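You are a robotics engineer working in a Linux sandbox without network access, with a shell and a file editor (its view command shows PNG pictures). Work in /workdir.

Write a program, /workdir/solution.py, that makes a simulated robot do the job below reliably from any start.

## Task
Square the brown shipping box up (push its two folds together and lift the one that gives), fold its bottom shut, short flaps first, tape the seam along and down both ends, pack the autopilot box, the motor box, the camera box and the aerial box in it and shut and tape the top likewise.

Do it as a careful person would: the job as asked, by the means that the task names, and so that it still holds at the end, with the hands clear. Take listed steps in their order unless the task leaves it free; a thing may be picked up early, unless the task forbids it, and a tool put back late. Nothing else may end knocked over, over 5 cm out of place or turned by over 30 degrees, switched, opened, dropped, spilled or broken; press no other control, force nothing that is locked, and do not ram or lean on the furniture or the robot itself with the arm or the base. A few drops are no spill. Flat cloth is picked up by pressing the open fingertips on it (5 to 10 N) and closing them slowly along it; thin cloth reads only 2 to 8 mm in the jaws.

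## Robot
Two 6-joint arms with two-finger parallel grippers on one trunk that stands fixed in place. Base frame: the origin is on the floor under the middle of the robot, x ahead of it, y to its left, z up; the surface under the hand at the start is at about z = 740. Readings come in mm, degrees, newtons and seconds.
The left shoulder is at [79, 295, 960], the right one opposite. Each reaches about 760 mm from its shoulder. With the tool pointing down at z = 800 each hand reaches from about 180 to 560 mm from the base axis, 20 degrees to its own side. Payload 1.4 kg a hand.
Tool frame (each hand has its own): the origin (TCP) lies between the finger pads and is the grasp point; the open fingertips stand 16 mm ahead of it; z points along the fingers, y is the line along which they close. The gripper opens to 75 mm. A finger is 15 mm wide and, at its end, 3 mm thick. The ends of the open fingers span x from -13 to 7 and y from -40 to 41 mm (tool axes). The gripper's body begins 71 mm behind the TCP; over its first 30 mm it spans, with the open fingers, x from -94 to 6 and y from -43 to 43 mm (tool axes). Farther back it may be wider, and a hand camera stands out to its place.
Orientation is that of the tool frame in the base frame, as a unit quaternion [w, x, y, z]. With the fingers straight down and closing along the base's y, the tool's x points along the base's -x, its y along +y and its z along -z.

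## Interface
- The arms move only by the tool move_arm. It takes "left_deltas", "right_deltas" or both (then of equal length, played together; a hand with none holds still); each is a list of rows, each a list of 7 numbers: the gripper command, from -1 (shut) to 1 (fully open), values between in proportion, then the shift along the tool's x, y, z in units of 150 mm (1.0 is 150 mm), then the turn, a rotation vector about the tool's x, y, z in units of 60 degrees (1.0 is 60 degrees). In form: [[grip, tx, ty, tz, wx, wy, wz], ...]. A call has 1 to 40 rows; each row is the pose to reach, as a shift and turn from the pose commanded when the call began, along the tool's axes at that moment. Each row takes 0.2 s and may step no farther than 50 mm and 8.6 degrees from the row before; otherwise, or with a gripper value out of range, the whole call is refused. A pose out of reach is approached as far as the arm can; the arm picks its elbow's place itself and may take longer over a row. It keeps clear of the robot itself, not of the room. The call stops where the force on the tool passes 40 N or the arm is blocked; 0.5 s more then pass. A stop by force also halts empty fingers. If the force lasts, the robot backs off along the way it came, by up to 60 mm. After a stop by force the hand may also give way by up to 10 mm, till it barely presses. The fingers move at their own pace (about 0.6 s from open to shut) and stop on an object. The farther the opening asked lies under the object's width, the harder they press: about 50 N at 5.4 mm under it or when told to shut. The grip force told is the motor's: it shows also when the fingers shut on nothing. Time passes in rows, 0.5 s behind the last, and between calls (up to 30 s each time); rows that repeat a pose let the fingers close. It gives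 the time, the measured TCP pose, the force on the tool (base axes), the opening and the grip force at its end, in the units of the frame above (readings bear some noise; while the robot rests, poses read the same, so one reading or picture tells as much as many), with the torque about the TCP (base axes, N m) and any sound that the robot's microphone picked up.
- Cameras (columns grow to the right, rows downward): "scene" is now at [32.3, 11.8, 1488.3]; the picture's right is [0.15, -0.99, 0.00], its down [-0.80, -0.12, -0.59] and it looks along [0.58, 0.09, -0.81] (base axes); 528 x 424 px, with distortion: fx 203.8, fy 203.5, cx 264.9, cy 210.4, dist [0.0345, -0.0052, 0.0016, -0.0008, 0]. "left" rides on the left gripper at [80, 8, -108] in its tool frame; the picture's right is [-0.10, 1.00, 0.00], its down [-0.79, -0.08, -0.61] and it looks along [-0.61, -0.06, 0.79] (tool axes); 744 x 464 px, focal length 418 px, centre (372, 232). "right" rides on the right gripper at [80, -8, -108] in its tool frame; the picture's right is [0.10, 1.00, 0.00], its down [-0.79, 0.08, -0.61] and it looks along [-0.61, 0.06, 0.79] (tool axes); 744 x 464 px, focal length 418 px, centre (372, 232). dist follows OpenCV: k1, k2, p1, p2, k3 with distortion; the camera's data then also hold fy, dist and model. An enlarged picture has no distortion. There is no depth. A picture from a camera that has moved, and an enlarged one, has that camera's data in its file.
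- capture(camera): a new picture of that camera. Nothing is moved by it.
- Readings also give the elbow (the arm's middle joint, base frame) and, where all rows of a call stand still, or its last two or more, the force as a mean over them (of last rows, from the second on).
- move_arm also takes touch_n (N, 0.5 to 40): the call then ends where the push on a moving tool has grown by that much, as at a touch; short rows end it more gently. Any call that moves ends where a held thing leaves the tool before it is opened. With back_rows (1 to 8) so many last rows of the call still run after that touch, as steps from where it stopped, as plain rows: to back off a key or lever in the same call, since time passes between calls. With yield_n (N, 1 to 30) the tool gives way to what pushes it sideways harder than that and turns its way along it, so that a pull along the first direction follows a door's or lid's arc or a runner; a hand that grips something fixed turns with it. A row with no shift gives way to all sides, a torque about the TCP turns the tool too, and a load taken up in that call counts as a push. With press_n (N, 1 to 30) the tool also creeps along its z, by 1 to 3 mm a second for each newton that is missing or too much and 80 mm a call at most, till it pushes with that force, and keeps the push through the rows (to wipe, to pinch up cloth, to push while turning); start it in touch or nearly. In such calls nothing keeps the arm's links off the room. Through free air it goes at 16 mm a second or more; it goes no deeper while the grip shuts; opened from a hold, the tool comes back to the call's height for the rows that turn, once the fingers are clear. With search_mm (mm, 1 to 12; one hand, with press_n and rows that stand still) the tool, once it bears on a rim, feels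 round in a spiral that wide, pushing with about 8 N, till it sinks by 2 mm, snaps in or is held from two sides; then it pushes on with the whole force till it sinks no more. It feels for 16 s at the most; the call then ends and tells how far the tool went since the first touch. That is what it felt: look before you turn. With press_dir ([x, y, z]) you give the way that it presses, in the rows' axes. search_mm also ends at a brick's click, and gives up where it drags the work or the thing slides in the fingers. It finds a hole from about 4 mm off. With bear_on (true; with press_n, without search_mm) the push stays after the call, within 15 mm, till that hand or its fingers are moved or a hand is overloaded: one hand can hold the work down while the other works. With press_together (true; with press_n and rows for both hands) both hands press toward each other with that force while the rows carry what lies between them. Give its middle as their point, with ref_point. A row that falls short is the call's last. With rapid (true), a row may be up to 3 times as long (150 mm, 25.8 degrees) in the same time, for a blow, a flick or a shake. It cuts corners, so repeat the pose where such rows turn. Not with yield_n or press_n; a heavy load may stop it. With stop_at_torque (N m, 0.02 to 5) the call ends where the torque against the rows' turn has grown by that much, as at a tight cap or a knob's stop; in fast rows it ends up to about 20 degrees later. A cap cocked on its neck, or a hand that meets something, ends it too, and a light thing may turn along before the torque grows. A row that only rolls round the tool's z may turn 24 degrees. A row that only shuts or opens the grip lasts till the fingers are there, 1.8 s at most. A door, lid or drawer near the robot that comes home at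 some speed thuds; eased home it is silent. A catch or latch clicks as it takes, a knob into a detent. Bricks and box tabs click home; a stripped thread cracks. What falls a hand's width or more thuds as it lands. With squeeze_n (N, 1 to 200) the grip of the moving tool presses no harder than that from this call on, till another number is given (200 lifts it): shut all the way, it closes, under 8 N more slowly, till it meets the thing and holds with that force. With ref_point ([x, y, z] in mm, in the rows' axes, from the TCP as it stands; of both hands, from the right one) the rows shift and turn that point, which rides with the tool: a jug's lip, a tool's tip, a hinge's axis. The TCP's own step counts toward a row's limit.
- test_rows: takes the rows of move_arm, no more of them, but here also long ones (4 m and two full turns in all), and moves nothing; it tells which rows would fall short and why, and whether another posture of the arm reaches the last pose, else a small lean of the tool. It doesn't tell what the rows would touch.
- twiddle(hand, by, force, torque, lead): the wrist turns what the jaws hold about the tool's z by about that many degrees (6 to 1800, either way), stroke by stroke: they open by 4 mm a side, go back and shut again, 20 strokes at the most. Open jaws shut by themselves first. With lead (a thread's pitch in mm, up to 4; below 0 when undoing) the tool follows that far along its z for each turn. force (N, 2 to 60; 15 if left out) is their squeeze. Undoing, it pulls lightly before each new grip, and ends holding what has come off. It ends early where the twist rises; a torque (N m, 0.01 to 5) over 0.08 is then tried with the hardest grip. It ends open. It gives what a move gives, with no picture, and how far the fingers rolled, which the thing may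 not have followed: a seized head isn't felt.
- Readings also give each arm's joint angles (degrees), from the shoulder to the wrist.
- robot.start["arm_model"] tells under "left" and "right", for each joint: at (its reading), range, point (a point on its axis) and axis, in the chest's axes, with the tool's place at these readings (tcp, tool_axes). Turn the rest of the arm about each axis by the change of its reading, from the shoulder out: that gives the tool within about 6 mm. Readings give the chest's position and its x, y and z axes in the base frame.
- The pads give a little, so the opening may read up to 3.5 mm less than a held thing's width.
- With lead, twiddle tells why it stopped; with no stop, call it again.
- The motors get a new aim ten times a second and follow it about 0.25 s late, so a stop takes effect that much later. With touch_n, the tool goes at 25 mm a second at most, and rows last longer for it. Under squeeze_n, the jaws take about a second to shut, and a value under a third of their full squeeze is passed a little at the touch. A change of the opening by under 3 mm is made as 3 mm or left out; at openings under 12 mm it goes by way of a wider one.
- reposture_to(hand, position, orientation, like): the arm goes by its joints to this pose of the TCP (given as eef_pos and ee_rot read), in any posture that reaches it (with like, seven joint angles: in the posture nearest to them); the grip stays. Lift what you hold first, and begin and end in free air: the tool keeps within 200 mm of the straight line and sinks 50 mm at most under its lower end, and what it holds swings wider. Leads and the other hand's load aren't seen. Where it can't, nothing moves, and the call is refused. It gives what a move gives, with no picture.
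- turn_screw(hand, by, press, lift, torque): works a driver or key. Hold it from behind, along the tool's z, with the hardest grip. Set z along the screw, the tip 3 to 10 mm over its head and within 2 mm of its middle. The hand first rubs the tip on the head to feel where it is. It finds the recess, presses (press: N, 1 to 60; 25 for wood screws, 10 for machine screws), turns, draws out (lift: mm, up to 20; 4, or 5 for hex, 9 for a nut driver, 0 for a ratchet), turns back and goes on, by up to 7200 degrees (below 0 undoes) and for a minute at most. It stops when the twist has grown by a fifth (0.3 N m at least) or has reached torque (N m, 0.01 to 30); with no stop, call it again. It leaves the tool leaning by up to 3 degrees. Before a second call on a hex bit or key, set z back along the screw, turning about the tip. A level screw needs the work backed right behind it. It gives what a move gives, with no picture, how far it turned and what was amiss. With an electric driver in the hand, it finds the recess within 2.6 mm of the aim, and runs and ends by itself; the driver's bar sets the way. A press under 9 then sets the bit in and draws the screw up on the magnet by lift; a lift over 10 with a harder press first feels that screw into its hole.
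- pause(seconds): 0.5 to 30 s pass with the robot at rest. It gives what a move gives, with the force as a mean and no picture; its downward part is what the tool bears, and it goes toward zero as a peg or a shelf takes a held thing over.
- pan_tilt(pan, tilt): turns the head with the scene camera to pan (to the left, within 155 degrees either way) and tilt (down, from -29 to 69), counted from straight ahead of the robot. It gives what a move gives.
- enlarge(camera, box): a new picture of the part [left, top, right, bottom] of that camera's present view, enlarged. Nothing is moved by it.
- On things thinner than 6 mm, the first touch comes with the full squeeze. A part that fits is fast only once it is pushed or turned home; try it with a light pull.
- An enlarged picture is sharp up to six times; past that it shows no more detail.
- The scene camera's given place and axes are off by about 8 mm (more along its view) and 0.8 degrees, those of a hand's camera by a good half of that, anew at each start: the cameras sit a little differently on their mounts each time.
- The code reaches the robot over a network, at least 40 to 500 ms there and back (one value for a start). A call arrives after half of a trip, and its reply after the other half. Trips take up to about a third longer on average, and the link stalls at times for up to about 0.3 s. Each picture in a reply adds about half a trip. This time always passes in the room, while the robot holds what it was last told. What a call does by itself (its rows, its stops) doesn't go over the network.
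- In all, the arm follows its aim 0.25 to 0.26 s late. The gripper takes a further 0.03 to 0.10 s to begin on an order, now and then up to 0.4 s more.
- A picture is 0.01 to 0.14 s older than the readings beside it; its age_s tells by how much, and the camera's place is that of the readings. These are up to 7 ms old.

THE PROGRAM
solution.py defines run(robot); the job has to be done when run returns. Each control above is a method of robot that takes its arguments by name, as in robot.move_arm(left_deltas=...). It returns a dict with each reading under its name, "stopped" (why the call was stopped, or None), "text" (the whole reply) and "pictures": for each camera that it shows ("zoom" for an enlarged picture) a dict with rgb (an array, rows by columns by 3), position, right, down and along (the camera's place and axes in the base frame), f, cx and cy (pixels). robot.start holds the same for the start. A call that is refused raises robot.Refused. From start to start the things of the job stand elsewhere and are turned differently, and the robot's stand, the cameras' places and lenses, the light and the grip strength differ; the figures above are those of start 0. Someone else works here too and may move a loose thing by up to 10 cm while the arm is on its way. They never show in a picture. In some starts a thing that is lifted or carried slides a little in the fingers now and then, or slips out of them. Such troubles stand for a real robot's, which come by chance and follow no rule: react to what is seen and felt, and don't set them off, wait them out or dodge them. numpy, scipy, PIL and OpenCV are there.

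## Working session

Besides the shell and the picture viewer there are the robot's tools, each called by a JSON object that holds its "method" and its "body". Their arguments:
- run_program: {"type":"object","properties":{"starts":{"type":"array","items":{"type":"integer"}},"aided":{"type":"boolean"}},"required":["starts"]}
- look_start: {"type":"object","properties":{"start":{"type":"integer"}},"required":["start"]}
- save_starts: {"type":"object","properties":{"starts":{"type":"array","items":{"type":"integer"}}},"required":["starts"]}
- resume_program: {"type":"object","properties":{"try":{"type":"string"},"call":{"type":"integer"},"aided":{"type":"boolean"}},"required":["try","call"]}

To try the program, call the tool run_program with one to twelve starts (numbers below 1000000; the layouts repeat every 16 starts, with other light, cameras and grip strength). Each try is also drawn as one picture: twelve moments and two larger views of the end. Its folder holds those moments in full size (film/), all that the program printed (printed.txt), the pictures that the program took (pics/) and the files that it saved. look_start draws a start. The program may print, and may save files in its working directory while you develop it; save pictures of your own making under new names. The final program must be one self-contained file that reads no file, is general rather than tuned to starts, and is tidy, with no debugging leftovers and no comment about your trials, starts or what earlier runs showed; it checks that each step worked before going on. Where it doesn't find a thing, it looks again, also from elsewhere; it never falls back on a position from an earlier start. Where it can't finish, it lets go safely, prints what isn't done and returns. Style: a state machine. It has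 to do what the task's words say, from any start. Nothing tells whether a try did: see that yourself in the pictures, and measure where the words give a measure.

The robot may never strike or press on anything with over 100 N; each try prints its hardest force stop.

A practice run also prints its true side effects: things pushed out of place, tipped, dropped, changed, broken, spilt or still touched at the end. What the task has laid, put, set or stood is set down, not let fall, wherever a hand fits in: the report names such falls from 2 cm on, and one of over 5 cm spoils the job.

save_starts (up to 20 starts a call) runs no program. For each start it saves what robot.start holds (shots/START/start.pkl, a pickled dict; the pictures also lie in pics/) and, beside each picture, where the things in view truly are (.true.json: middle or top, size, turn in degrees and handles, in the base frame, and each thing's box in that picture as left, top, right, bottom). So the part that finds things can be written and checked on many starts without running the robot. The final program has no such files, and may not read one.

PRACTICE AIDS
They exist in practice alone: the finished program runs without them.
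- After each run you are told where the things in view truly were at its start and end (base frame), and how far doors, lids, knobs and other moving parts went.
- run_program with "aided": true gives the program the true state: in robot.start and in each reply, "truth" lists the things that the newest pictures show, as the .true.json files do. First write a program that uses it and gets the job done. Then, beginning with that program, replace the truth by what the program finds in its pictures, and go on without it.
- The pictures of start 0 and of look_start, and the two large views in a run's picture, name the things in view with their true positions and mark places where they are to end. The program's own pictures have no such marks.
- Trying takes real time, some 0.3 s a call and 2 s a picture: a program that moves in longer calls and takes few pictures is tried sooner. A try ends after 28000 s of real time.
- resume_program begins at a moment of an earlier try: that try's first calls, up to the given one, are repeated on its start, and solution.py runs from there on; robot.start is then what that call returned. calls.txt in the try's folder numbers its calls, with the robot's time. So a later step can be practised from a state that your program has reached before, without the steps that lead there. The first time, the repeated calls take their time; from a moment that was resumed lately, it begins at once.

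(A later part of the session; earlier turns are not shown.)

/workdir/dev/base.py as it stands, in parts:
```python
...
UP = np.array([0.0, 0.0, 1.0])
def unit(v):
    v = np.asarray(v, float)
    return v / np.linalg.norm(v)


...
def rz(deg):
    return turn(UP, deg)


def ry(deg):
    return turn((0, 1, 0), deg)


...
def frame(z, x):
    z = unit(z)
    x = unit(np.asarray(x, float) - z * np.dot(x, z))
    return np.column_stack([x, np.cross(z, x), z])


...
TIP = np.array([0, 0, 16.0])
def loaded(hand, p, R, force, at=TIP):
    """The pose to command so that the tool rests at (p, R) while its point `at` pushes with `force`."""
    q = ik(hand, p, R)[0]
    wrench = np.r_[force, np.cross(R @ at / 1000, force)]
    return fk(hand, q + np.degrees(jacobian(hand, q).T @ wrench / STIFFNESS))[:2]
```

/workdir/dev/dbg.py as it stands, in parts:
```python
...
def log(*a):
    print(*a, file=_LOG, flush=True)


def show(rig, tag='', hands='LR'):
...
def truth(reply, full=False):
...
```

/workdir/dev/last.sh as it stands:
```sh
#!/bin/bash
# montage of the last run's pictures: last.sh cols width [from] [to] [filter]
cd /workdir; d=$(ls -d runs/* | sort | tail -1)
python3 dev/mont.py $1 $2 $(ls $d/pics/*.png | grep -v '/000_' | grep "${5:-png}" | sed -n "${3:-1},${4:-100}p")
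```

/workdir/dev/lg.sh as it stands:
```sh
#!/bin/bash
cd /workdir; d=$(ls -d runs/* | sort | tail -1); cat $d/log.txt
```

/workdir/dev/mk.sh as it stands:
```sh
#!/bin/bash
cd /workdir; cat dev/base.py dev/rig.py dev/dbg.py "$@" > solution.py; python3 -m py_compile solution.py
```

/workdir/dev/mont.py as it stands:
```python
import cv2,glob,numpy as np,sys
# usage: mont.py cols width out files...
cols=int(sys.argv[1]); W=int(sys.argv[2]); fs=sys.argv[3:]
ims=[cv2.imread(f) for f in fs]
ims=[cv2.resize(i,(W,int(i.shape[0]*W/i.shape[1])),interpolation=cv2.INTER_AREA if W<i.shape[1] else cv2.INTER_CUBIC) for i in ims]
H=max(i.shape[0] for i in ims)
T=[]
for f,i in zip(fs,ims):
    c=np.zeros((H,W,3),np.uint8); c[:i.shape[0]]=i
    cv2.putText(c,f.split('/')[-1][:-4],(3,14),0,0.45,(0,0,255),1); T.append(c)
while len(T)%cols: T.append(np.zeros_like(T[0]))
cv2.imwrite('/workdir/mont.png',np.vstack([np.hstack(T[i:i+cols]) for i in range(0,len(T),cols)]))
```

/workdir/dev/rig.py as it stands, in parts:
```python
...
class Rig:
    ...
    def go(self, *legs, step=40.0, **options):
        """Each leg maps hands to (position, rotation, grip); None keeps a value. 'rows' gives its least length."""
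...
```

View /workdir/mont.png

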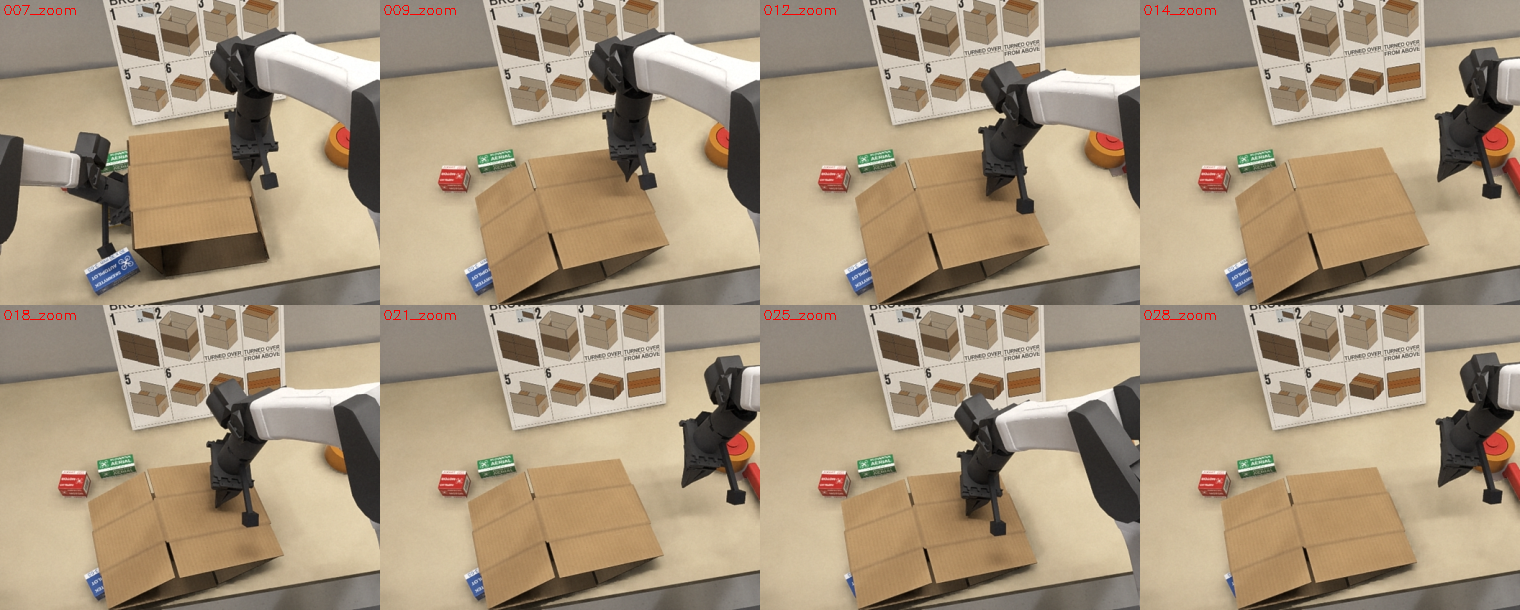

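```bash
cd /workdir; cat > dev/e1.py <<'EOF'

def run(robot):
    rig = Rig(robot); L, R = rig.hands
    robot.pan_tilt(pan=-20, tilt=62)
    def pic():
        return truth(robot.enlarge(camera='scene', box=[160, 110, 360, 270]))
    T = truth(robot.start)
    B = rz(T['B']['yaw']); A = np.array(T['B']['centre'][:2]+[740.]) - B@[110,0,0]
    RL = B@frame([0.65,0,-0.76],[0,-1,0]); RR = B@frame([0.05,0,-1],[0,-1,0])
    def l(p, F=(0,0,0), RL=RL): return loaded('left', A+B@p-RL@TIP, RL, B@np.array(F,float)) + (-1,)
    def r(p, F=(0,0,0), RR=RR): return loaded('right', A+B@p-RR@TIP, RR, B@np.array(F,float)) + (-1,)
    v=-8
    rig.go({L: l([-12,v,120]), R: r([385,v,120])}, {L: l([-12,v,15]), R: r([385,v,15])})
    rig.go({L: l([-12,v,-3]), R: r([385,v,-1])}, step=5); show(rig)
    def arc(th, rad=150):
        t = np.radians(th)
        return np.array([220+rad*np.cos(t), v, rad*np.sin(t)])
    def leg(f, th):
        d = arc(th)
        F = -f*unit(d*[1,0,1])
        return {L: l([0,v,-2],-F+[0,0,-0.25*f]), R: r(d+[3,0,-3], F), 'step':12}
    rig.go(leg(3,2), leg(10,2), leg(10,10), leg(26,10), leg(18,12), *[leg(*x) for x in ((12,20), (8,35), (5,55), (3,70))]); show(rig); pic()
    def over(th, f=0):
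        t = np.radians(th)
        n = np.array([np.sin(t), 0, -np.cos(t)])
        return {R: r(arc(th,135)+5*n, -f*n, B@frame([-0.1-0.4*min(1,max(0,(100-th)/50)),0.1,-1],[0,-1,0])), 'step':12}
    rig.go(*[{R: r(arc(t)+[5,0,-5]),'step':12} for t in (60,50,40,30)],{R: r(arc(30)+[30,0,0])}); show(rig); pic()
    RP = B@frame([0.35,0.65,-0.7],[0,-1,-0.5])
    rig.go({L: l([-30,v,60])}, {L: l([0,-190,100],RL=RP)}, {L: l([110,-170,30],RL=RP)}, {L: l([110,-114,15],RL=RP)}, {L: l([110,-114,3],[0,0,-8],RL=RP), 'step':8}); show(rig); pic()
    rig.go(over(30))
    for top in (90, 110, 130, 150):
        rig.go(*[over(t,1) for t in range(40,top+1,10)]); show(rig,str(top),'R'); pic()
        rig.go(*[over(t,0) for t in range(top,29,-10)]); show(rig,'back','R'); pic()
EOF
dev/mk.sh dev/e1.py
```

```text
(no output)
```

{"method": "run_program", "body": {"starts": [5], "aided": true}}

```text
start 5: the program ran to its end; ended at 64 s after 26 calls; force stops 0; side effects: none; picture: runs/013_start5/film.png
truly, at the start (base frame, mm): brown shipping box middle [365.0, -161.0, 742.0], turned -78.0 degrees; autopilot box middle [351.0, 182.0, 755.0], turned -93.0 degrees; brown shipping box inside top [321.0, -170.0, 818.0], turned -78.0 degrees; motor box middle [647.0, 125.0, 760.0], turned 15.0 degrees; camera box middle [528.0, 95.0, 757.0], turned -65.0 degrees; aerial box middle [477.0, 302.0, 755.0], turned -38.0 degrees; brown shipping box left bottom flap middle [274.0, -144.0, 748.0], turned to 0.0 degrees (shut 90.0, open 0.0); brown shipping box left wall middle [357.0, -126.0, 748.0], turned to 2.0 degrees (shut 90.0, open 0.0); brown shipping box front bottom flap middle [278.0, -179.0, 742.0], turned to 0.0 degrees (shut 90.0, open 0.0);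 brown shipping box left top flap middle [441.0, -109.0, 748.0], turned to 0.0 degrees (shut 90.0, open 0.0); brown shipping box front top flap middle [452.0, -142.0, 742.0], turned to 0.0 degrees (shut 90.0, open 0.0); brown shipping box back bottom flap middle [309.0, -326.0, 751.0], turned to 0.0 degrees (shut 90.0, open 0.0); brown shipping box back wall middle [396.0, -307.0, 751.0], turned to 178.0 degrees (shut 90.0, open 0.0); brown shipping box back top flap middle [483.0, -289.0, 751.0], turned to 0.0 degrees (shut 90.0, open 0.0)
truly, at the end (base frame, mm): brown shipping box middle [345.0, -56.0, 742.0], turned -84.0 degrees; autopilot box middle [351.0, 182.0, 755.0], turned -93.0 degrees; brown shipping box inside top [301.0, -61.0, 818.0], turned -84.0 degrees; motor box middle [647.0, 125.0, 760.0], turned 15.0 degrees; camera box middle [528.0, 95.0, 757.0], turned -65.0 degrees; aerial box middle [477.0, 302.0, 755.0], turned -38.0 degrees; brown shipping box front bottom flap middle [257.0, -66.0, 742.0], turned to 0.1 degrees (shut 90.0, open 0.0); brown shipping box left bottom flap middle [257.0, -30.0, 748.0], turned to 0.0 degrees (shut 90.0, open 0.0); red tape gun middle [447.0, -536.0, 769.0], turned -1.0 degrees; brown shipping box right wall middle [364.0, -241.0, 744.0], turned to 2.0 degrees (shut 90.0, open 0.0); brown shipping box right top flap middle [449.0, -232.0, 744.0], turned to 0.0 degrees (shut 90.0, open 0.0); brown shipping box back bottom flap middle [272.0, -215.0, 751.0], turned to 0.1 degrees (shut 90.0, open 0.0); brown shipping box left wall middle [341.0, -21.0, 748.0], turned to 2.0 degrees (shut 90.0, open 0.0); brown shipping box back wall middle [361.0, -205.0, 751.0], turned to 178.0 degrees (shut 90.0, open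 0.0); brown shipping box back top flap middle [449.0, -196.0, 751.0], turned to 0.1 degrees (shut 90.0, open 0.0); brown shipping box left top flap middle [426.0, -13.0, 748.0], turned to 0.0 degrees (shut 90.0, open 0.0)
truly, parts that move: brown shipping box left bottom flap turns from 90 (shut) to 0 (open) degrees: 0 at the start, 0 to 0 on the way, 0 at the end; brown shipping box left wall turns from 90 (shut) to 0 (open) degrees: 2 at the start, 2 to 2 on the way, 2 at the end; brown shipping box front bottom flap turns from 90 (shut) to 0 (open) degrees: 0 at the start, 0 to 0.1 on the way, 0.1 at the end; brown shipping box left top flap turns from 90 (shut) to 0 (open) degrees: 0 at the start, 0 to 0 on the way, 0 at the end; brown shipping box front top flap turns from 90 (shut) to 0 (open) degrees: 0 at the start, 0 to 0.1 on the way, 0.1 at the end; brown shipping box back bottom flap turns from 90 (shut) to 0 (open) degrees: 0 at the start, 0 to 0.1 on the way, 0.1 at the end; brown shipping box back wall turns from 90 (shut) to 0 (open) degrees: 178 at the start, 178 to 178 on the way, 178 at the end; brown shipping box back top flap turns from 90 (shut) to 0 (open) degrees: 0 at the start, 0 to 0.1 on the way, 0.1 at the end
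```

```bash
cd /workdir; dev/lg.sh; dev/last.sh 4 380 
```

```text
   B[365.0, -161.0, 742.0] y-78.0 t0; back wall=178.0 left wall=2.0 
 t=6.6 | L [327 -32 751] e[-3 1 2] dq[ 0 -1 1 1 -0 -0] F[-1 1 2] w0 | R [ 418 -429 760] e[4 2 5] dq[ 0 -1 -0 0 -0 0] F[-1 1 3] w0
 t=13.9 | L [340 -62 768] e[ 0 -4 4] dq[ 0 -0 -0 -1 -0 0] F[ 0 -1 1] w0 | R [ 387 -311 885] e[-0 -1 -5] dq[-0 1 0 -0 -0 -0] F[ 3 -1 0] w0
   B[345.0, -56.0, 742.0] y-84.0 t0; back wall=178.0 left wall=2.0 
 t=17.4 | L [340 -62 768] e[ 0 -4 4] dq[ 0 -0 -0 -1 -0 0] F[ 0 -0 0] w0 | R [ 412 -426 834] e[-1 -0 3] dq[-0 -1 1 -0 -0 0] F[-3 1 0] w0
   B[345.0, -56.0, 742.0] y-84.0 t0; back wall=178.0 left wall=2.0 
 t=19.5 | L [191 -71 843] e[-34 74 131] dq[ -1 -40 35 -8 -8  2] F[0 1 0] w0 | R [ 412 -426 834] e[-1 -0 3] dq[-0 -1 1 -0 -0 0] F[-2 1 0] w0
   B[345.0, -56.0, 742.0] y-84.0 t0; back wall=178.0 left wall=2.0 
90 t=24.9 | R [ 378 -273 888] e[-0 1 -3] dq[-0 1 -0 0 -0 -0] F[ 2 -0 -1] w0
   B[345.0, -56.0, 742.0] y-84.0 t0; back wall=178.0 left wall=2.0 
back t=29.0 | R [ 402 -393 821] e[-3 2 3] dq[ 0 -1 1 0 0 0] F[-3 3 0] w0
   B[345.0, -56.0, 742.0] y-84.0 t0; back wall=178.0 left wall=2.0 
110 t=34.0 | R [ 369 -228 881] e[-0 -1 -3] dq[-0 1 -0 0 -0 -0] F[ 2 -1 -0] w0
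   B[345.0, -56.0, 742.0] y-84.0 t0; back wall=178.0 left wall=2.0 
back t=39.1 | R [ 402 -392 820] e[-3 3 3] dq[ 0 -1 1 0 -0 0] F[-2 1 1] w0
   B[345.0, -56.0, 742.0] y-84.0 t0; back wall=178.0 left wall=2.0 
130 t=45.0 | R [ 362 -187 867] e[1 1 5] dq[-0 -1 -0 0 -0 -0] F[-1 -0 1] w0
   B[345.0, -56.0, 742.0] y-84.0 t0; back wall=178.0 left wall=2.0 
back t=50.8 | R [ 403 -392 821] e[-2 2 4] dq[ 0 -1 0 0 -0 0] F[-4 3 -0] w0
   B[345.0, -56.0, 742.0] y-84.0 t0; back wall=178.0 left wall=2.0 
150 t=57.5 | R [ 356 -159 829] e[ 2 -0 2] dq[-0 -0 -0 -0 -0 -0] F[0 0 1] w0
   B[345.0, -56.0, 742.0] y-84.0 t0; back wall=178.0 left wall=2.0 
back t=64.1 | R [ 404 -392 820] e[-1 3 3] dq[ 0 -1 0 0 -0 1] F[-3 2 0] w0
   B[345.0, -56.0, 742.0] y-84.0 t0; back wall=178.0 left wall=2.0 
```

View /workdir/mont.png

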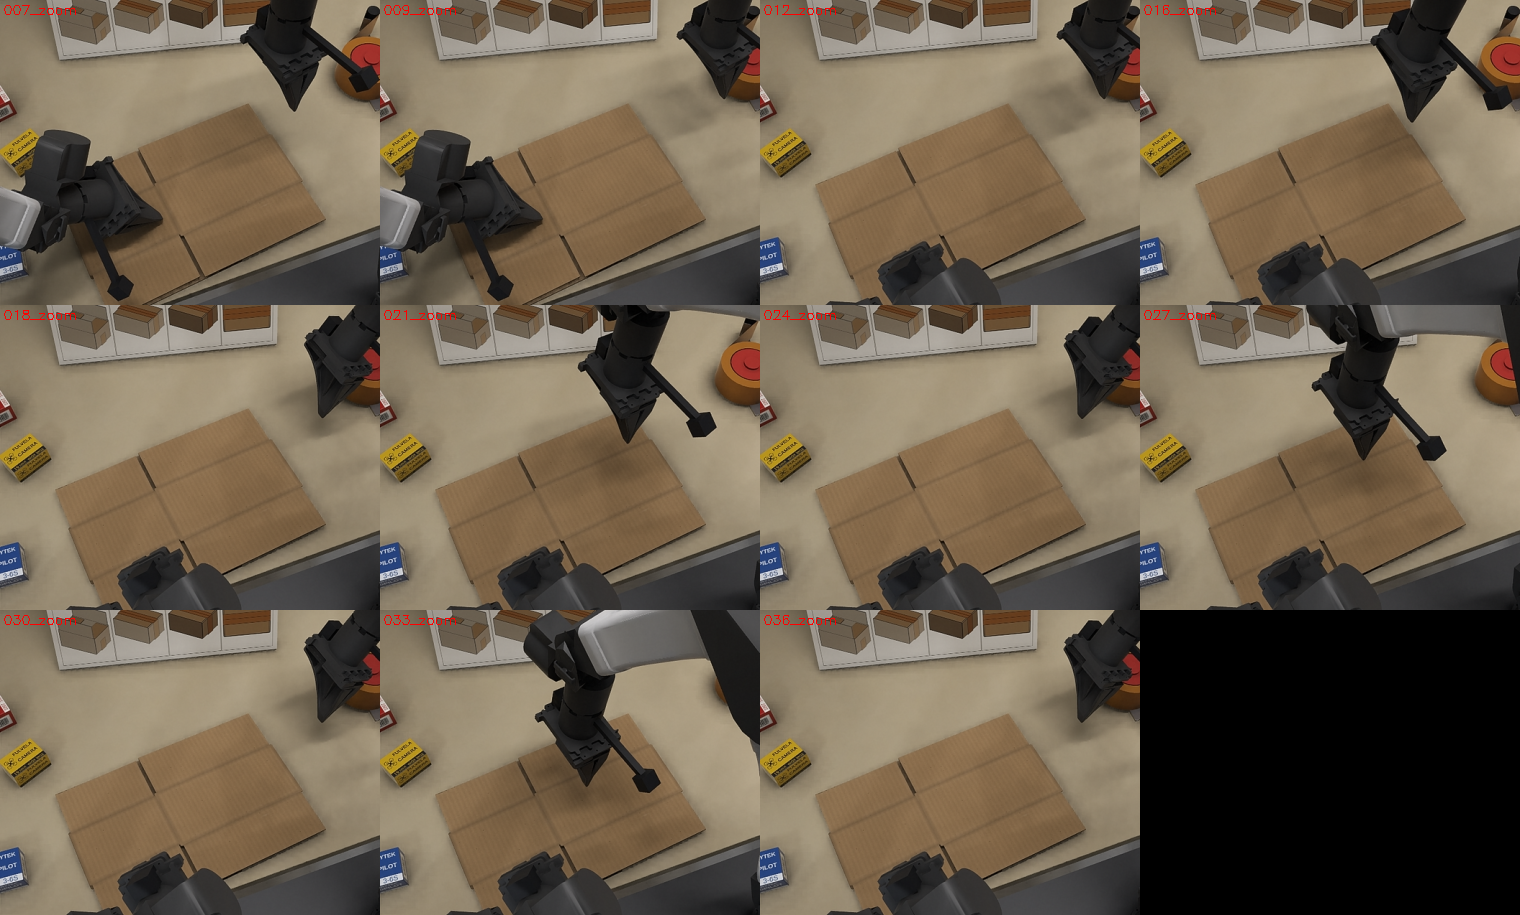

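```bash
cd /workdir
cat > dev/cam.py <<'EOF'
import json, numpy as np, cv2
def load(f):
    c=json.load(open(f+'.json')); c['rgb']=cv2.imread(f+'.png')[:,:,::-1]; return c
def ray(c,uv):
    uv=np.atleast_2d(np.array(uv,float))
    K=np.array([[c['f'],0,c['cx']],[0,c.get('fy',c['f']),c['cy']],[0,0,1]])
    n=cv2.undistortPoints(uv[:,None],K,np.array(c.get('dist',[0,0,0,0,0]),float))[:,0]
    return n[:,:1]*np.array(c['right'])+n[:,1:]*np.array(c['down'])+np.array(c['along'])
def onz(c,uv,z):
    d=ray(c,uv); p=np.array(c['position']); return p+d*((z-p[2])/d[:,2])[:,None]
def top(c,z,x0,x1,y0,y1,s=1.0,M=None):
    X,Y=np.meshgrid(np.arange(x1,x0,-1/s),np.arange(y1,y0,-1/s),indexing='ij')
    P=np.stack([X,Y,np.full_like(X,z)],-1)
    if M is not None: P=P@M[0].T+M[1]
    P=P-np.array(c['position'])
    n=np.stack([P@c['right'],P@c['down'],P@c['along']],-1).reshape(-1,3)
    K=np.array([[c['f'],0,c['cx']],[0,c.get('fy',c['f']),c['cy']],[0,0,1]])
    uv=cv2.projectPoints(n,np.zeros(3),np.zeros(3),K,np.array(c.get('dist',[0,0,0,0,0]),float))[0].reshape(X.shape+(2,)).astype(np.float32)
    return cv2.remap(np.ascontiguousarray(c['rgb']),uv[...,0],uv[...,1],cv2.INTER_CUBIC)
EOF
python3 - <<'EOF'
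import sys; sys.path.insert(0,'/workdir/dev')
from cam import *; from base import *
np.set_printoptions(precision=0,suppress=True)
c=load('/workdir/runs/003_start10/pics/004_scene')
print('plate',onz(c,[(73,373),(410,278),(443,375)],893))
print('table',onz(c,[(92,356),(130,193),(355,154),(435,243)],740))
M=(rz(-10),np.array([414,-470,0.]))
ims=[]
for f,z in (('003_start10/pics/009_zoom',797),('004_start10/pics/022_zoom',797),('004_start10/pics/022_zoom',743),('003_start10/pics/009_zoom',785)):
    c=load('/workdir/runs/'+f); im=top(c,z,-170,180,-90,90,2.5,M)[:,:,::-1].copy()
    for x in range(-160,180,20):
        cv2.line(im,(0,int((180-x)*2.5)),(450,int((180-x)*2.5)),(255,255,255),1); cv2.putText(im,str(x),(0,int((180-x)*2.5)),0,0.4,(0,0,0))
    for y in range(-80,90,20):
        cv2.line(im,(int((90-y)*2.5),0),(int((90-y)*2.5),900),(255,255,255),1); cv2.putText(im,str(y),(int((90-y)*2.5),12),0,0.4,(0,0,0))
    ims.append(im)
cv2.imwrite('/workdir/mont.png',np.hstack(ims))
EOF
```

```text
plate [[ 167.  396.  893.]
 [ 151. -507.  893.]
 [ -55. -418.  893.]]
table [[ 229.  463.  740.]
 [ 944.  470.  740.]
 [ 954. -867.  740.]
 [ 283. -840.  740.]]
```

View /workdir/mont.png

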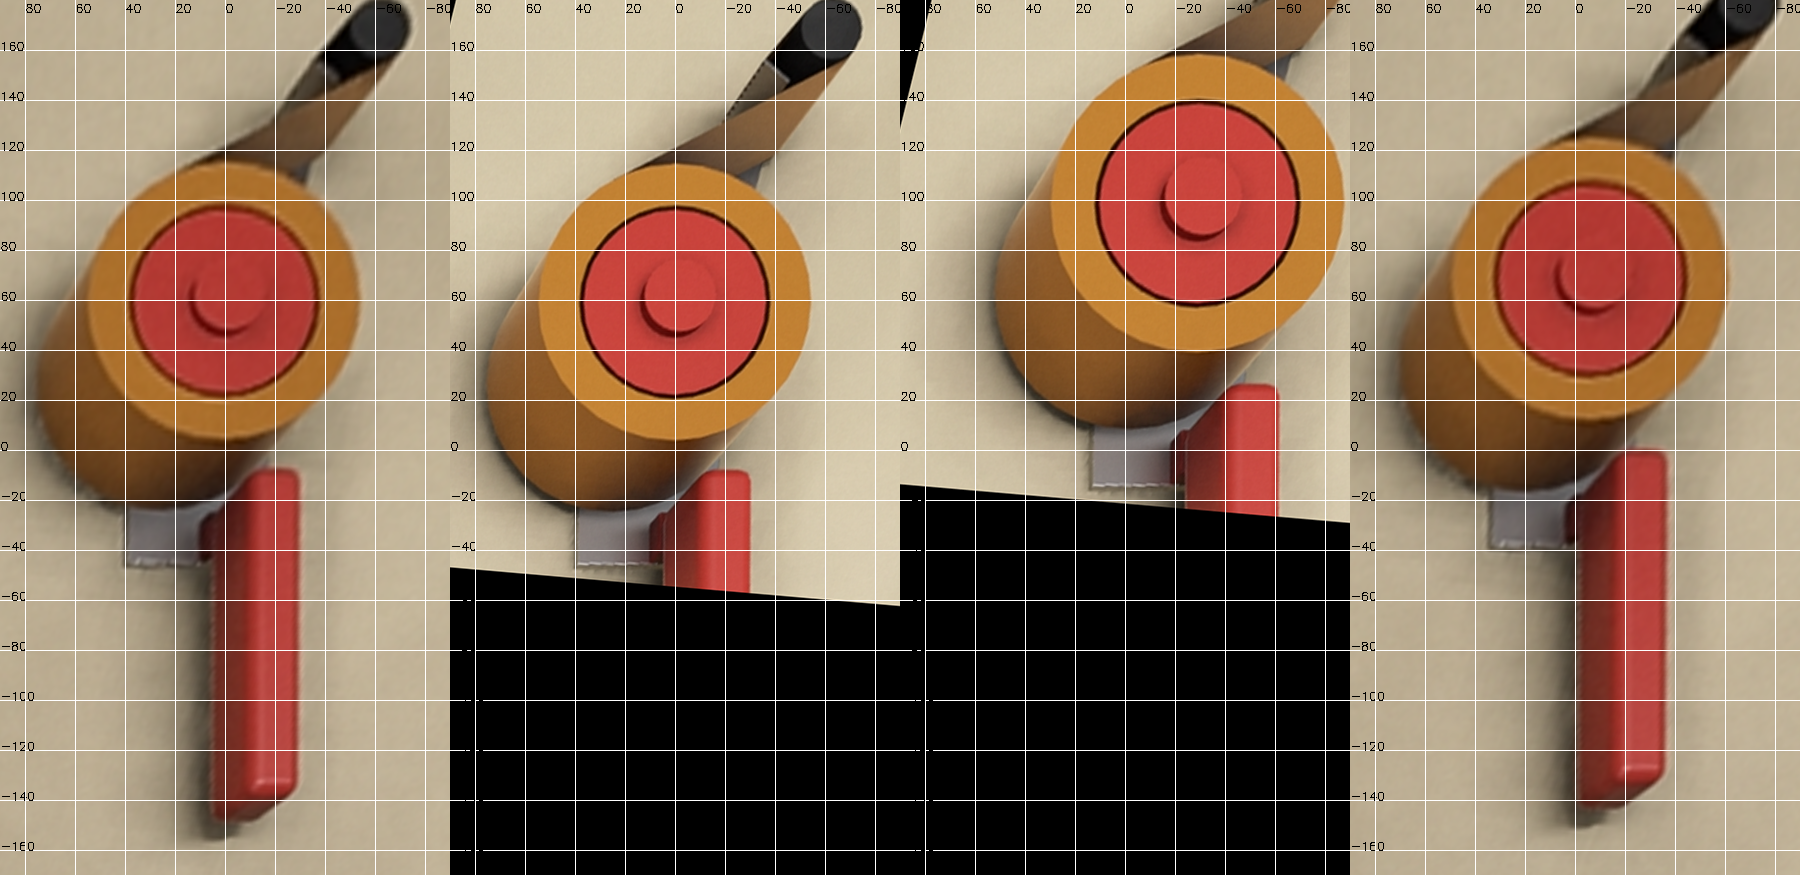

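```bash
cd /workdir
python3 - <<'EOF'
import sys,pickle; sys.path.insert(0,'/workdir/dev')
from cam import *; from base import *
ims=[]
for i in range(16):
    c=pickle.load(open(f'/workdir/shots/{i}/start.pkl','rb'))['pictures']['scene']
    s=0.3
    im=top(c,740,50,950,-900,600,s)[:,:,::-1].copy()
    for x in range(200,900,200): cv2.line(im,(0,int((950-x)*s)),(500,int((950-x)*s)),(255,255,255),1)
    for y in range(-600,600,300): cv2.line(im,(int((600-y)*s),0),(int((600-y)*s),900),(255,255,255),1)
    cv2.putText(im,str(i),(3,15),0,0.6,(0,0,255),2)
    ims.append(im)
cv2.imwrite('/workdir/mont.png',np.vstack([np.hstack(ims[r*4:r*4+4]) for r in range(4)]))
EOF
```

```text
(no output)
```

View /workdir/mont.png

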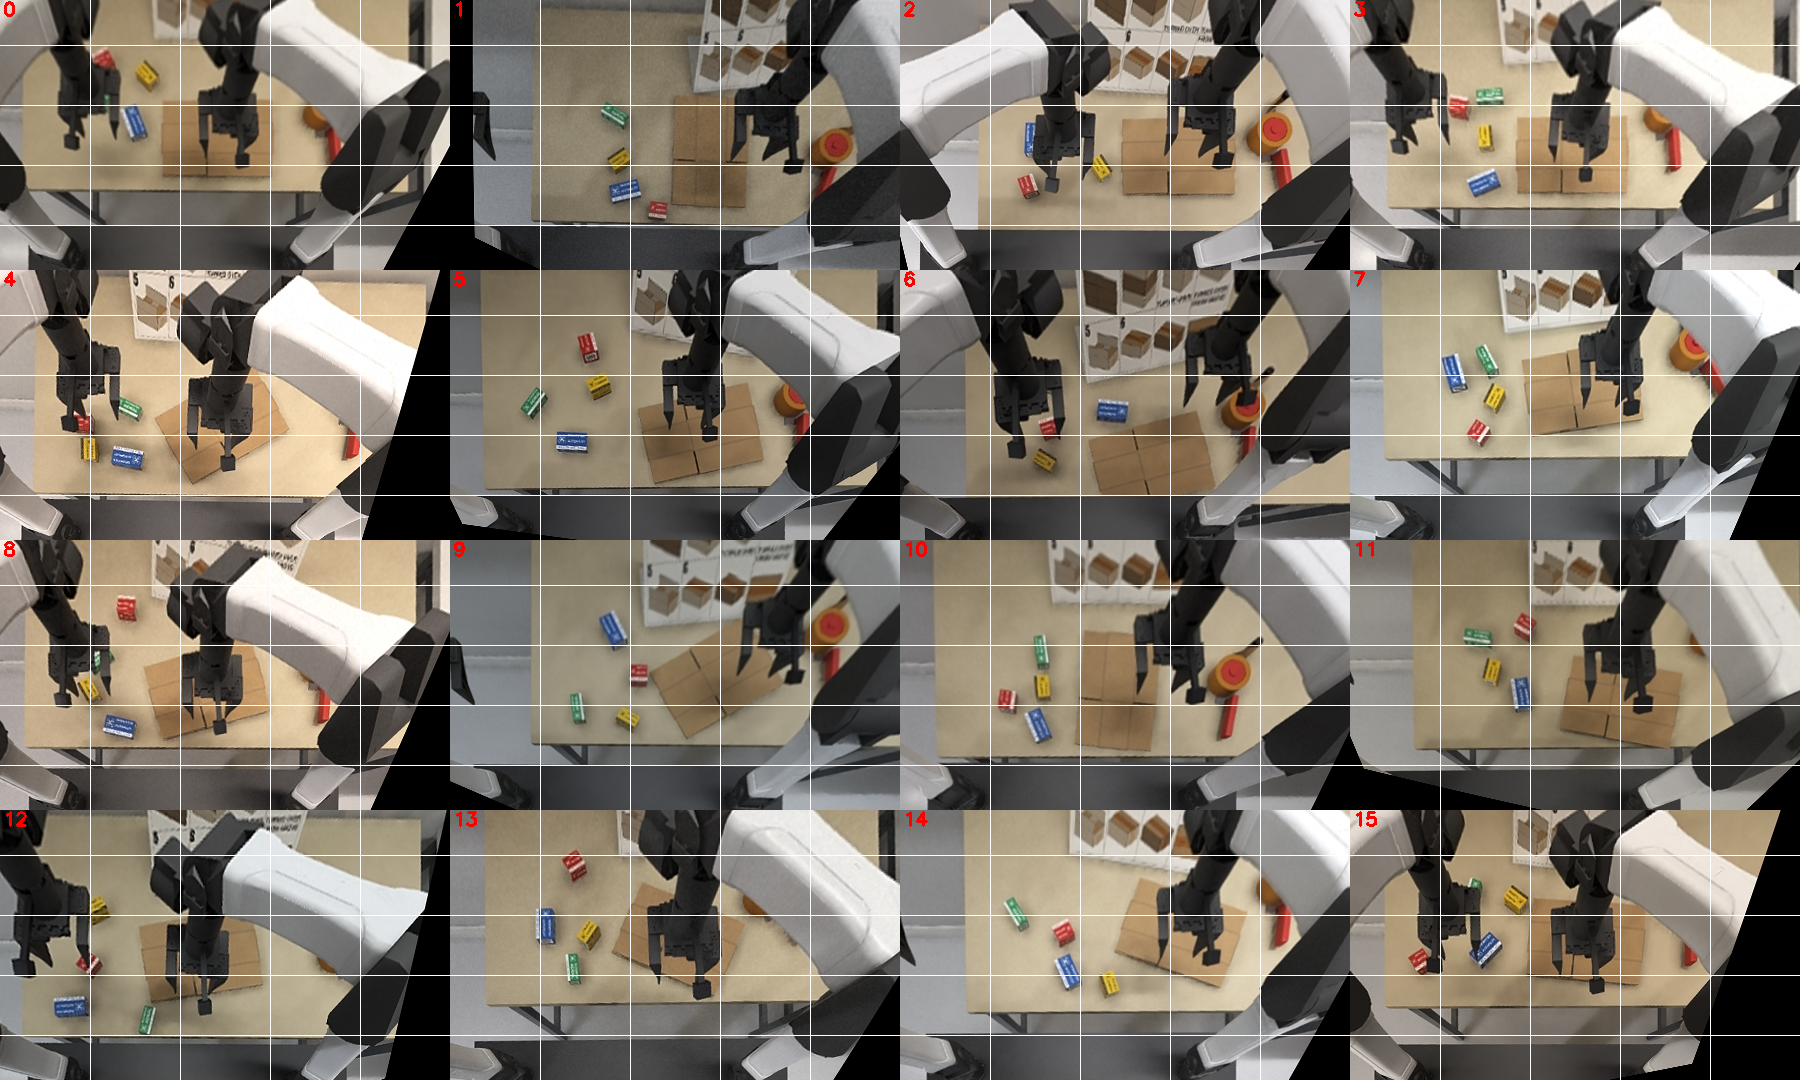

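```bash
cd /workdir
cat > dev/e1.py <<'EOF'

def run(robot):
    rig = Rig(robot); L, R = rig.hands
    robot.pan_tilt(pan=-20, tilt=62)
    def pic():
        return truth(robot.enlarge(camera='scene', box=[130, 110, 370, 300]))
    T = truth(robot.start)
    B = rz(T['B']['yaw']); A = np.array(T['B']['centre'][:2]+[740.]) - B@[110,0,0]
    RL = B@frame([0.85,0,-0.52],[0,-1,0]); RR = B@frame([0.05,0,-1],[0,-1,0])
    dz = {L:0, R:0}
    def l(p, F=(0,0,0), RL=RL): return loaded('left', A+B@p-RL@TIP+UP*dz[L], RL, B@np.array(F,float)) + (-1,)
    def r(p, F=(0,0,0), RR=RR): return loaded('right', A+B@p-RR@TIP+UP*dz[R], RR, B@np.array(F,float)) + (-1,)
    v=-4
    rig.go({L: l([-15,v,120]), R: r([385,v,120])}, {L: l([-15,v,15]), R: r([385,v,15])})
    rig.go({L: l([-15,v,-3],[0,0,-3]), R: r([385,v,-3],[0,0,-5])}, step=8); show(rig)
    for h in (L,R): dz[h] = (h.pos+h.rot@TIP)[2]-740
    log(dz.values())
    def arc(th, rad=150):
        t = np.radians(th)
        return np.array([220+rad*np.cos(t), v, rad*np.sin(t)])
    def leg(f, th):
        d = arc(th)
        F = -f*unit(d*[1,0,1])
        return {L: l([0,v,0],-F*[1,1,0]+[0,0,-2-0.2*f]), R: r(d+[3,0,-1], F), 'step':12}
    rig.go(leg(3,1), leg(6,1)); show(rig)
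    rig.go(leg(10,1), leg(10,10), leg(26,10), leg(18,12), *[leg(*x) for x in ((12,20), (8,35), (5,55), (3,70))]); show(rig); pic()
    def over(th, f=0):
        t = np.radians(th)
        n = np.array([np.sin(t), 0, -np.cos(t)])
        return {R: r(arc(th,138)+5*n, -f*n, B@frame([-0.1-0.5*min(1,max(0,(100-th)/50)),0.1,-1],[0,-1,0])), 'step':12}
    rig.go(*[{R: r(arc(t)+[5,0,-5]),'step':12} for t in (60,50,40,30,20)],{R: r(arc(20)+[30,0,0])}); show(rig); pic()
    rig.go(over(20))
    for top in (90, 110, 125, 140):
        rig.go(*[over(t,1) for t in range(30,top+1,5)]); show(rig,str(top),'LR'); pic()
        rig.go(*[over(t,0) for t in range(top,29,-10)]); pic()
EOF
dev/mk.sh dev/e1.py
```

```text
(no output)
```

{"method": "run_program", "body": {"starts": [5], "aided": true}}

```text
start 5: the program ran to its end; ended at 73 s after 25 calls; force stops 1, the hardest at 40 N; side effects: spares carton left is still touched; picture: runs/014_start5/film.png
truly, at the start (base frame, mm): brown shipping box middle [365.0, -161.0, 742.0], turned -78.0 degrees; autopilot box middle [351.0, 182.0, 755.0], turned -93.0 degrees; brown shipping box inside top [321.0, -170.0, 818.0], turned -78.0 degrees; motor box middle [647.0, 125.0, 760.0], turned 15.0 degrees; camera box middle [528.0, 95.0, 757.0], turned -65.0 degrees; aerial box middle [477.0, 302.0, 755.0], turned -38.0 degrees; brown shipping box left bottom flap middle [274.0, -144.0, 748.0], turned to 0.0 degrees (shut 90.0, open 0.0); brown shipping box left wall middle [357.0, -126.0, 748.0], turned to 2.0 degrees (shut 90.0, open 0.0); brown shipping box front bottom flap middle [278.0, -179.0, 742.0], turned to 0.0 degrees (shut 90.0, open 0.0); brown shipping box left top flap middle [441.0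, -109.0, 748.0], turned to 0.0 degrees (shut 90.0, open 0.0); brown shipping box front top flap middle [452.0, -142.0, 742.0], turned to 0.0 degrees (shut 90.0, open 0.0); brown shipping box back bottom flap middle [309.0, -326.0, 751.0], turned to 0.0 degrees (shut 90.0, open 0.0); brown shipping box back wall middle [396.0, -307.0, 751.0], turned to 178.0 degrees (shut 90.0, open 0.0); brown shipping box back top flap middle [483.0, -289.0, 751.0], turned to 0.0 degrees (shut 90.0, open 0.0)
truly, at the end (base frame, mm): brown shipping box middle [365.0, -164.0, 742.0], turned -77.0 degrees; autopilot box middle [351.0, 182.0, 755.0], turned -93.0 degrees; brown shipping box inside top [322.0, -174.0, 818.0], turned -77.0 degrees; motor box middle [647.0, 125.0, 760.0], turned 15.0 degrees; camera box middle [528.0, 95.0, 757.0], turned -65.0 degrees; aerial box middle [477.0, 302.0, 755.0], turned -38.0 degrees; brown shipping box right wall middle [407.0, -345.0, 744.0], turned to 2.0 degrees (shut 90.0, open 0.0); brown shipping box left wall middle [357.0, -130.0, 748.0], turned to 2.0 degrees (shut 90.0, open 0.0); brown shipping box back wall middle [399.0, -310.0, 751.0], turned to 178.0 degrees (shut 90.0, open 0.0); brown shipping box left bottom flap middle [275.0, -149.0, 748.0], turned to 0.0 degrees (shut 90.0, open 0.0); brown shipping box right top flap middle [490.0, -325.0, 744.0], turned to -0.1 degrees (shut 90.0, open 0.0); brown shipping box left top flap middle [440.0, -111.0, 748.0], turned to 0.0 degrees (shut 90.0, open 0.0); brown shipping box back bottom flap middle [313.0, -330.0, 751.0], turned to 0.2 degrees (shut 90.0, open 0.0); brown shipping box back top flap middle [486.0, -290.0, 751.0], turned to 0.2 degrees (shut 90.0, open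 0.0); brown shipping box front bottom flap middle [279.0, -184.0, 742.0], turned to 0.0 degrees (shut 90.0, open 0.0); brown shipping box front top flap middle [452.0, -144.0, 742.0], turned to 0.0 degrees (shut 90.0, open 0.0)
truly, parts that move: brown shipping box left bottom flap turns from 90 (shut) to 0 (open) degrees: 0 at the start, 0 to 0 on the way, 0 at the end; brown shipping box left wall turns from 90 (shut) to 0 (open) degrees: 2 at the start, 2 to 2 on the way, 2 at the end; brown shipping box front bottom flap turns from 90 (shut) to 0 (open) degrees: 0 at the start, 0 to 0 on the way, 0 at the end; brown shipping box left top flap turns from 90 (shut) to 0 (open) degrees: 0 at the start, 0 to 0 on the way, 0 at the end; brown shipping box front top flap turns from 90 (shut) to 0 (open) degrees: 0 at the start, 0 to 0 on the way, 0 at the end; brown shipping box back bottom flap turns from 90 (shut) to 0 (open) degrees: 0 at the start, 0 to 0.2 on the way, 0.2 at the end; brown shipping box back wall turns from 90 (shut) to 0 (open) degrees: 178 at the start, 178 to 178 on the way, 178 at the end; brown shipping box back top flap turns from 90 (shut) to 0 (open) degrees: 0 at the start, 0 to 0.2 on the way, 0.2 at the end
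```

```bash
cd /workdir; dev/lg.sh; dev/last.sh 5 300 
```

```text
   B[365.0, -161.0, 742.0] y-78.0 t0; back wall=178.0 left wall=2.0 
 t=6.8 | L [325 -20 743] e[-2 -2 12] dq[-0 -2 1 -1 -2 0] F[-2 3 6] w0 | R [ 419 -428 755] e[ 5 -2 13] dq[ 0 -2 -1 1 0 0] F[-1 2 8] w0
dict_values([np.float64(-5.88942084694861), np.float64(-0.6863901600858071)])
 t=8.0 | L [334 -29 748] e[0 0 0] dq[-0 0 -0 -0 -0 -0] F[-0 -0 1] w0 | R [ 418 -427 757] e[0 0 0] dq[ 0 -0 0 -0 0 0] F[-2 -0 1] w0 STOP stopped in row 4 (left hand): the force on the tool passed its limit at 40 N (the readings are from after the stop); the commanded pose is now the measured one
 t=15.1 | L [334 -34 745] e[-1 7 8] dq[-1 -1 1 -1 -2 0] F[-2 10 9] w0 | R [ 421 -373 907] e[ 30 -63 15] dq[-4 -1 -2 -6 13 -5] F[ 3 -14  5] w0
   B[366.0, -149.0, 786.0] y-75.0 t24; back wall=178.0 left wall=2.0 
 t=19.2 | L [334 -39 745] e[-0 2 8] dq[-1 -1 1 -1 -1 0] F[-2 2 5] w0 | R [ 418 -436 806] e[-1 0 -0] dq[-0 -0 1 -0 -0 0] F[-2 2 0] w0
   B[366.0, -163.0, 742.0] y-77.0 t0; back wall=178.0 left wall=2.0 
90 t=26.9 | L [335 -38 743] e[0 2 6] dq[-0 -1 1 -1 -1 0] F[-2 3 4] w0 | R [ 383 -273 892] e[ 1 0 -1] dq[-0 1 -1 1 -1 -1] F[ 3 -1 1] w0
   B[366.0, -164.0, 742.0] y-77.0 t0; back wall=178.0 left wall=2.0 
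   B[366.0, -164.0, 742.0] y-77.0 t0; back wall=178.0 left wall=2.0 
110 t=38.2 | L [335 -39 743] e[1 2 6] dq[-0 -1 1 -1 -1 0] F[-2 4 5] w0 | R [ 372 -226 886] e[-0 -0 -0] dq[-0 0 -0 1 -1 -0] F[3 0 0] w0
   B[366.0, -164.0, 742.0] y-77.0 t0; back wall=178.0 left wall=2.0 
   B[366.0, -164.0, 742.0] y-77.0 t0; back wall=178.0 left wall=2.0 
125 t=51.4 | L [335 -39 743] e[1 2 6] dq[-1 -1 1 -1 -1 0] F[-1 3 4] w0 | R [ 368 -193 877] e[2 2 7] dq[-0 -1 -1 1 -1 -0] F[-0 -0 1] w0
   B[365.0, -164.0, 742.0] y-77.0 t0; back wall=178.0 left wall=2.0 
   B[365.0, -164.0, 742.0] y-77.0 t0; back wall=178.0 left wall=2.0 
140 t=65.7 | L [335 -39 743] e[1 2 6] dq[-1 -1 1 -1 -1 0] F[-1 4 4] w0 | R [ 362 -169 853] e[ 2 -0 6] dq[-0 -1 -0 0 -1 -1] F[ 2 -1 1] w0
   B[365.0, -164.0, 742.0] y-77.0 t0; back wall=178.0 left wall=2.0 
   B[365.0, -164.0, 742.0] y-77.0 t0; back wall=178.0 left wall=2.0 
```

View /workdir/mont.png

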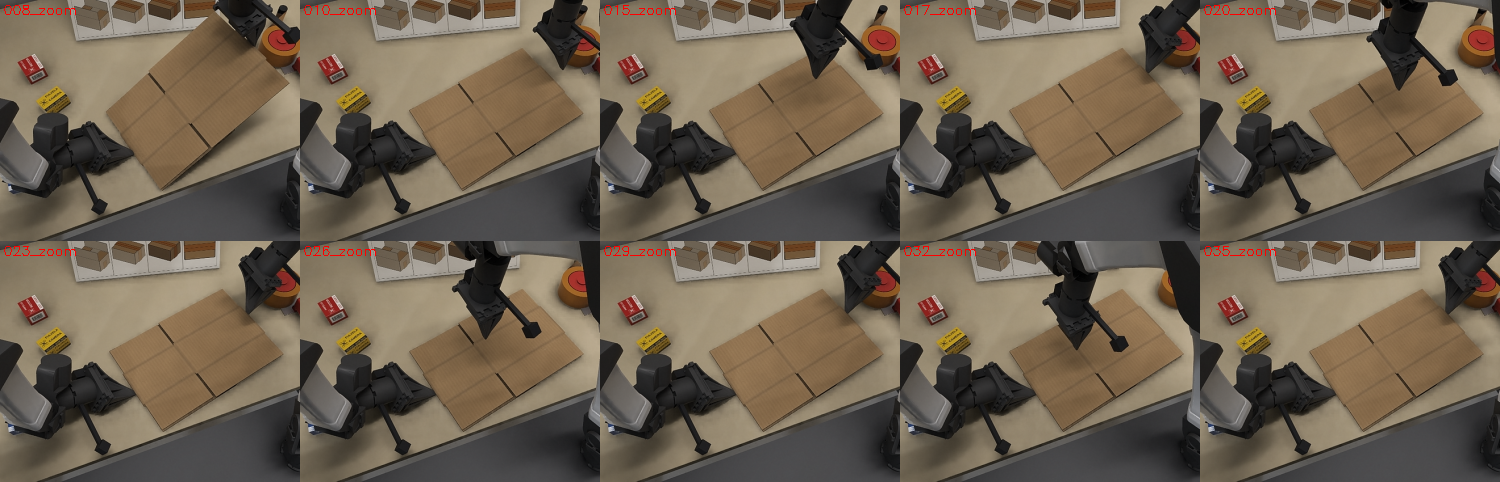

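```bash
cd /workdir
cat > dev/e1.py <<'EOF'

def run(robot):
    rig = Rig(robot); L, R = rig.hands
    robot.pan_tilt(pan=-20, tilt=62)
    def pic():
        return truth(robot.enlarge(camera='scene', box=[130, 110, 370, 300]))
    def quiet():
        T = {t['name']: t for t in robot.capture(camera='scene')['truth']}
        for n in ('left wall', 'right wall'):
            if 'brown shipping box '+n in T: return T['brown shipping box '+n]['now'], T
        return 180-T['brown shipping box back wall']['now'], T
    T = truth(robot.start)
    B = rz(T['B']['yaw']); A = np.array(T['B']['centre'][:2]+[740.]) - B@[110,0,0]
    v=-4
    for tl, tr, hr in ((40,-3,2),(20,-3,2),(30,-3,2),(50,-3,2),(40,-15,2),(40,10,2),(40,10,8),(40,25,8),(40,25,11),(10,-3,2)):
        RL = B@ry(-tl)@frame([0,0,-1],[0,-1,0]); RR = B@ry(tr)@frame([0,0,-1],[0,-1,0])
        dz = {L:0, R:0}
        def l(p, F=(0,0,0), RL=RL): return loaded('left', A+B@p-RL@TIP+UP*dz[L], RL, B@np.array(F,float)) + (-1,)
        def r(p, F=(0,0,0), RR=RR): return loaded('right', A+B@p-RR@TIP+UP*dz[R], RR, B@np.array(F,float)) + (-1,)
        rig.go({L: l([-14,v,60]), R: r([388,v,60])}, {L: l([-14,v,15]), R: r([388,v,15])}, {L: l([-14,v,-3],[0,0,-3]), R: r([388,v,-3],[0,0,-5]), 'step':8})
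        for h in (L,R): dz[h] = (h.pos+h.rot@TIP)[2]-740
        a = (B.T@(L.pos+L.rot@TIP-A))[0]
        def leg(f, h):
            return {L: l([a,v,0],[f,0,-2-0.15*f]), R: r([a+376,v,h], [-f,0,0]), 'step':12}
        rig.go({R: r([388,v,hr+4])}, {R: r([a+376,v,hr+2], [-2,0,0]), 'step':8}, leg(4,hr+1))
        s0 = (B.T@(R.pos+R.rot@TIP-A))-[0,0,dz[R]]; l0 = (B.T@(L.pos+L.rot@TIP-A))-[0,0,dz[L]]
        rig.go(leg(8,hr), leg(8,hr+22))
        out = []
        for f in (12, 17, 23, 30):
            st = rig.go(leg(f,hr+22))
            th, T = quiet(); out.append(th)
            if th > 4 or st: break
        log(tl,tr,hr, 'dz',np.array(list(dz.values())),'L',l0,'R',s0,out, st)
        rig.go(leg(6,hr+20), leg(3,hr), leg(0,hr), {R: r([392,v,hr]),'step':8}, {L: l([a-3,v,0])}, {L: l([a-8,v,50]), R: r([392,v,50])})
        th, T = quiet(); log('   rest', th)
        t = T['brown shipping box back wall']['centre']; t2 = T['brown shipping box left wall']['centre']
        u = unit(np.array(t)-t2); B = rz(np.degrees(np.arctan2(u[1],u[0]))); A = np.array(t2[:2]+[740.])-B@[75,0,0]
        if th > 2.5:
            rig.go({R: r([230,v,70])},{R: r([230,v,5],[0,0,-6]),'step':10},{R: r([230,v,70])})
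            log('   pressed', quiet()[0])
EOF
dev/mk.sh dev/e1.py
```

```text
(no output)
```

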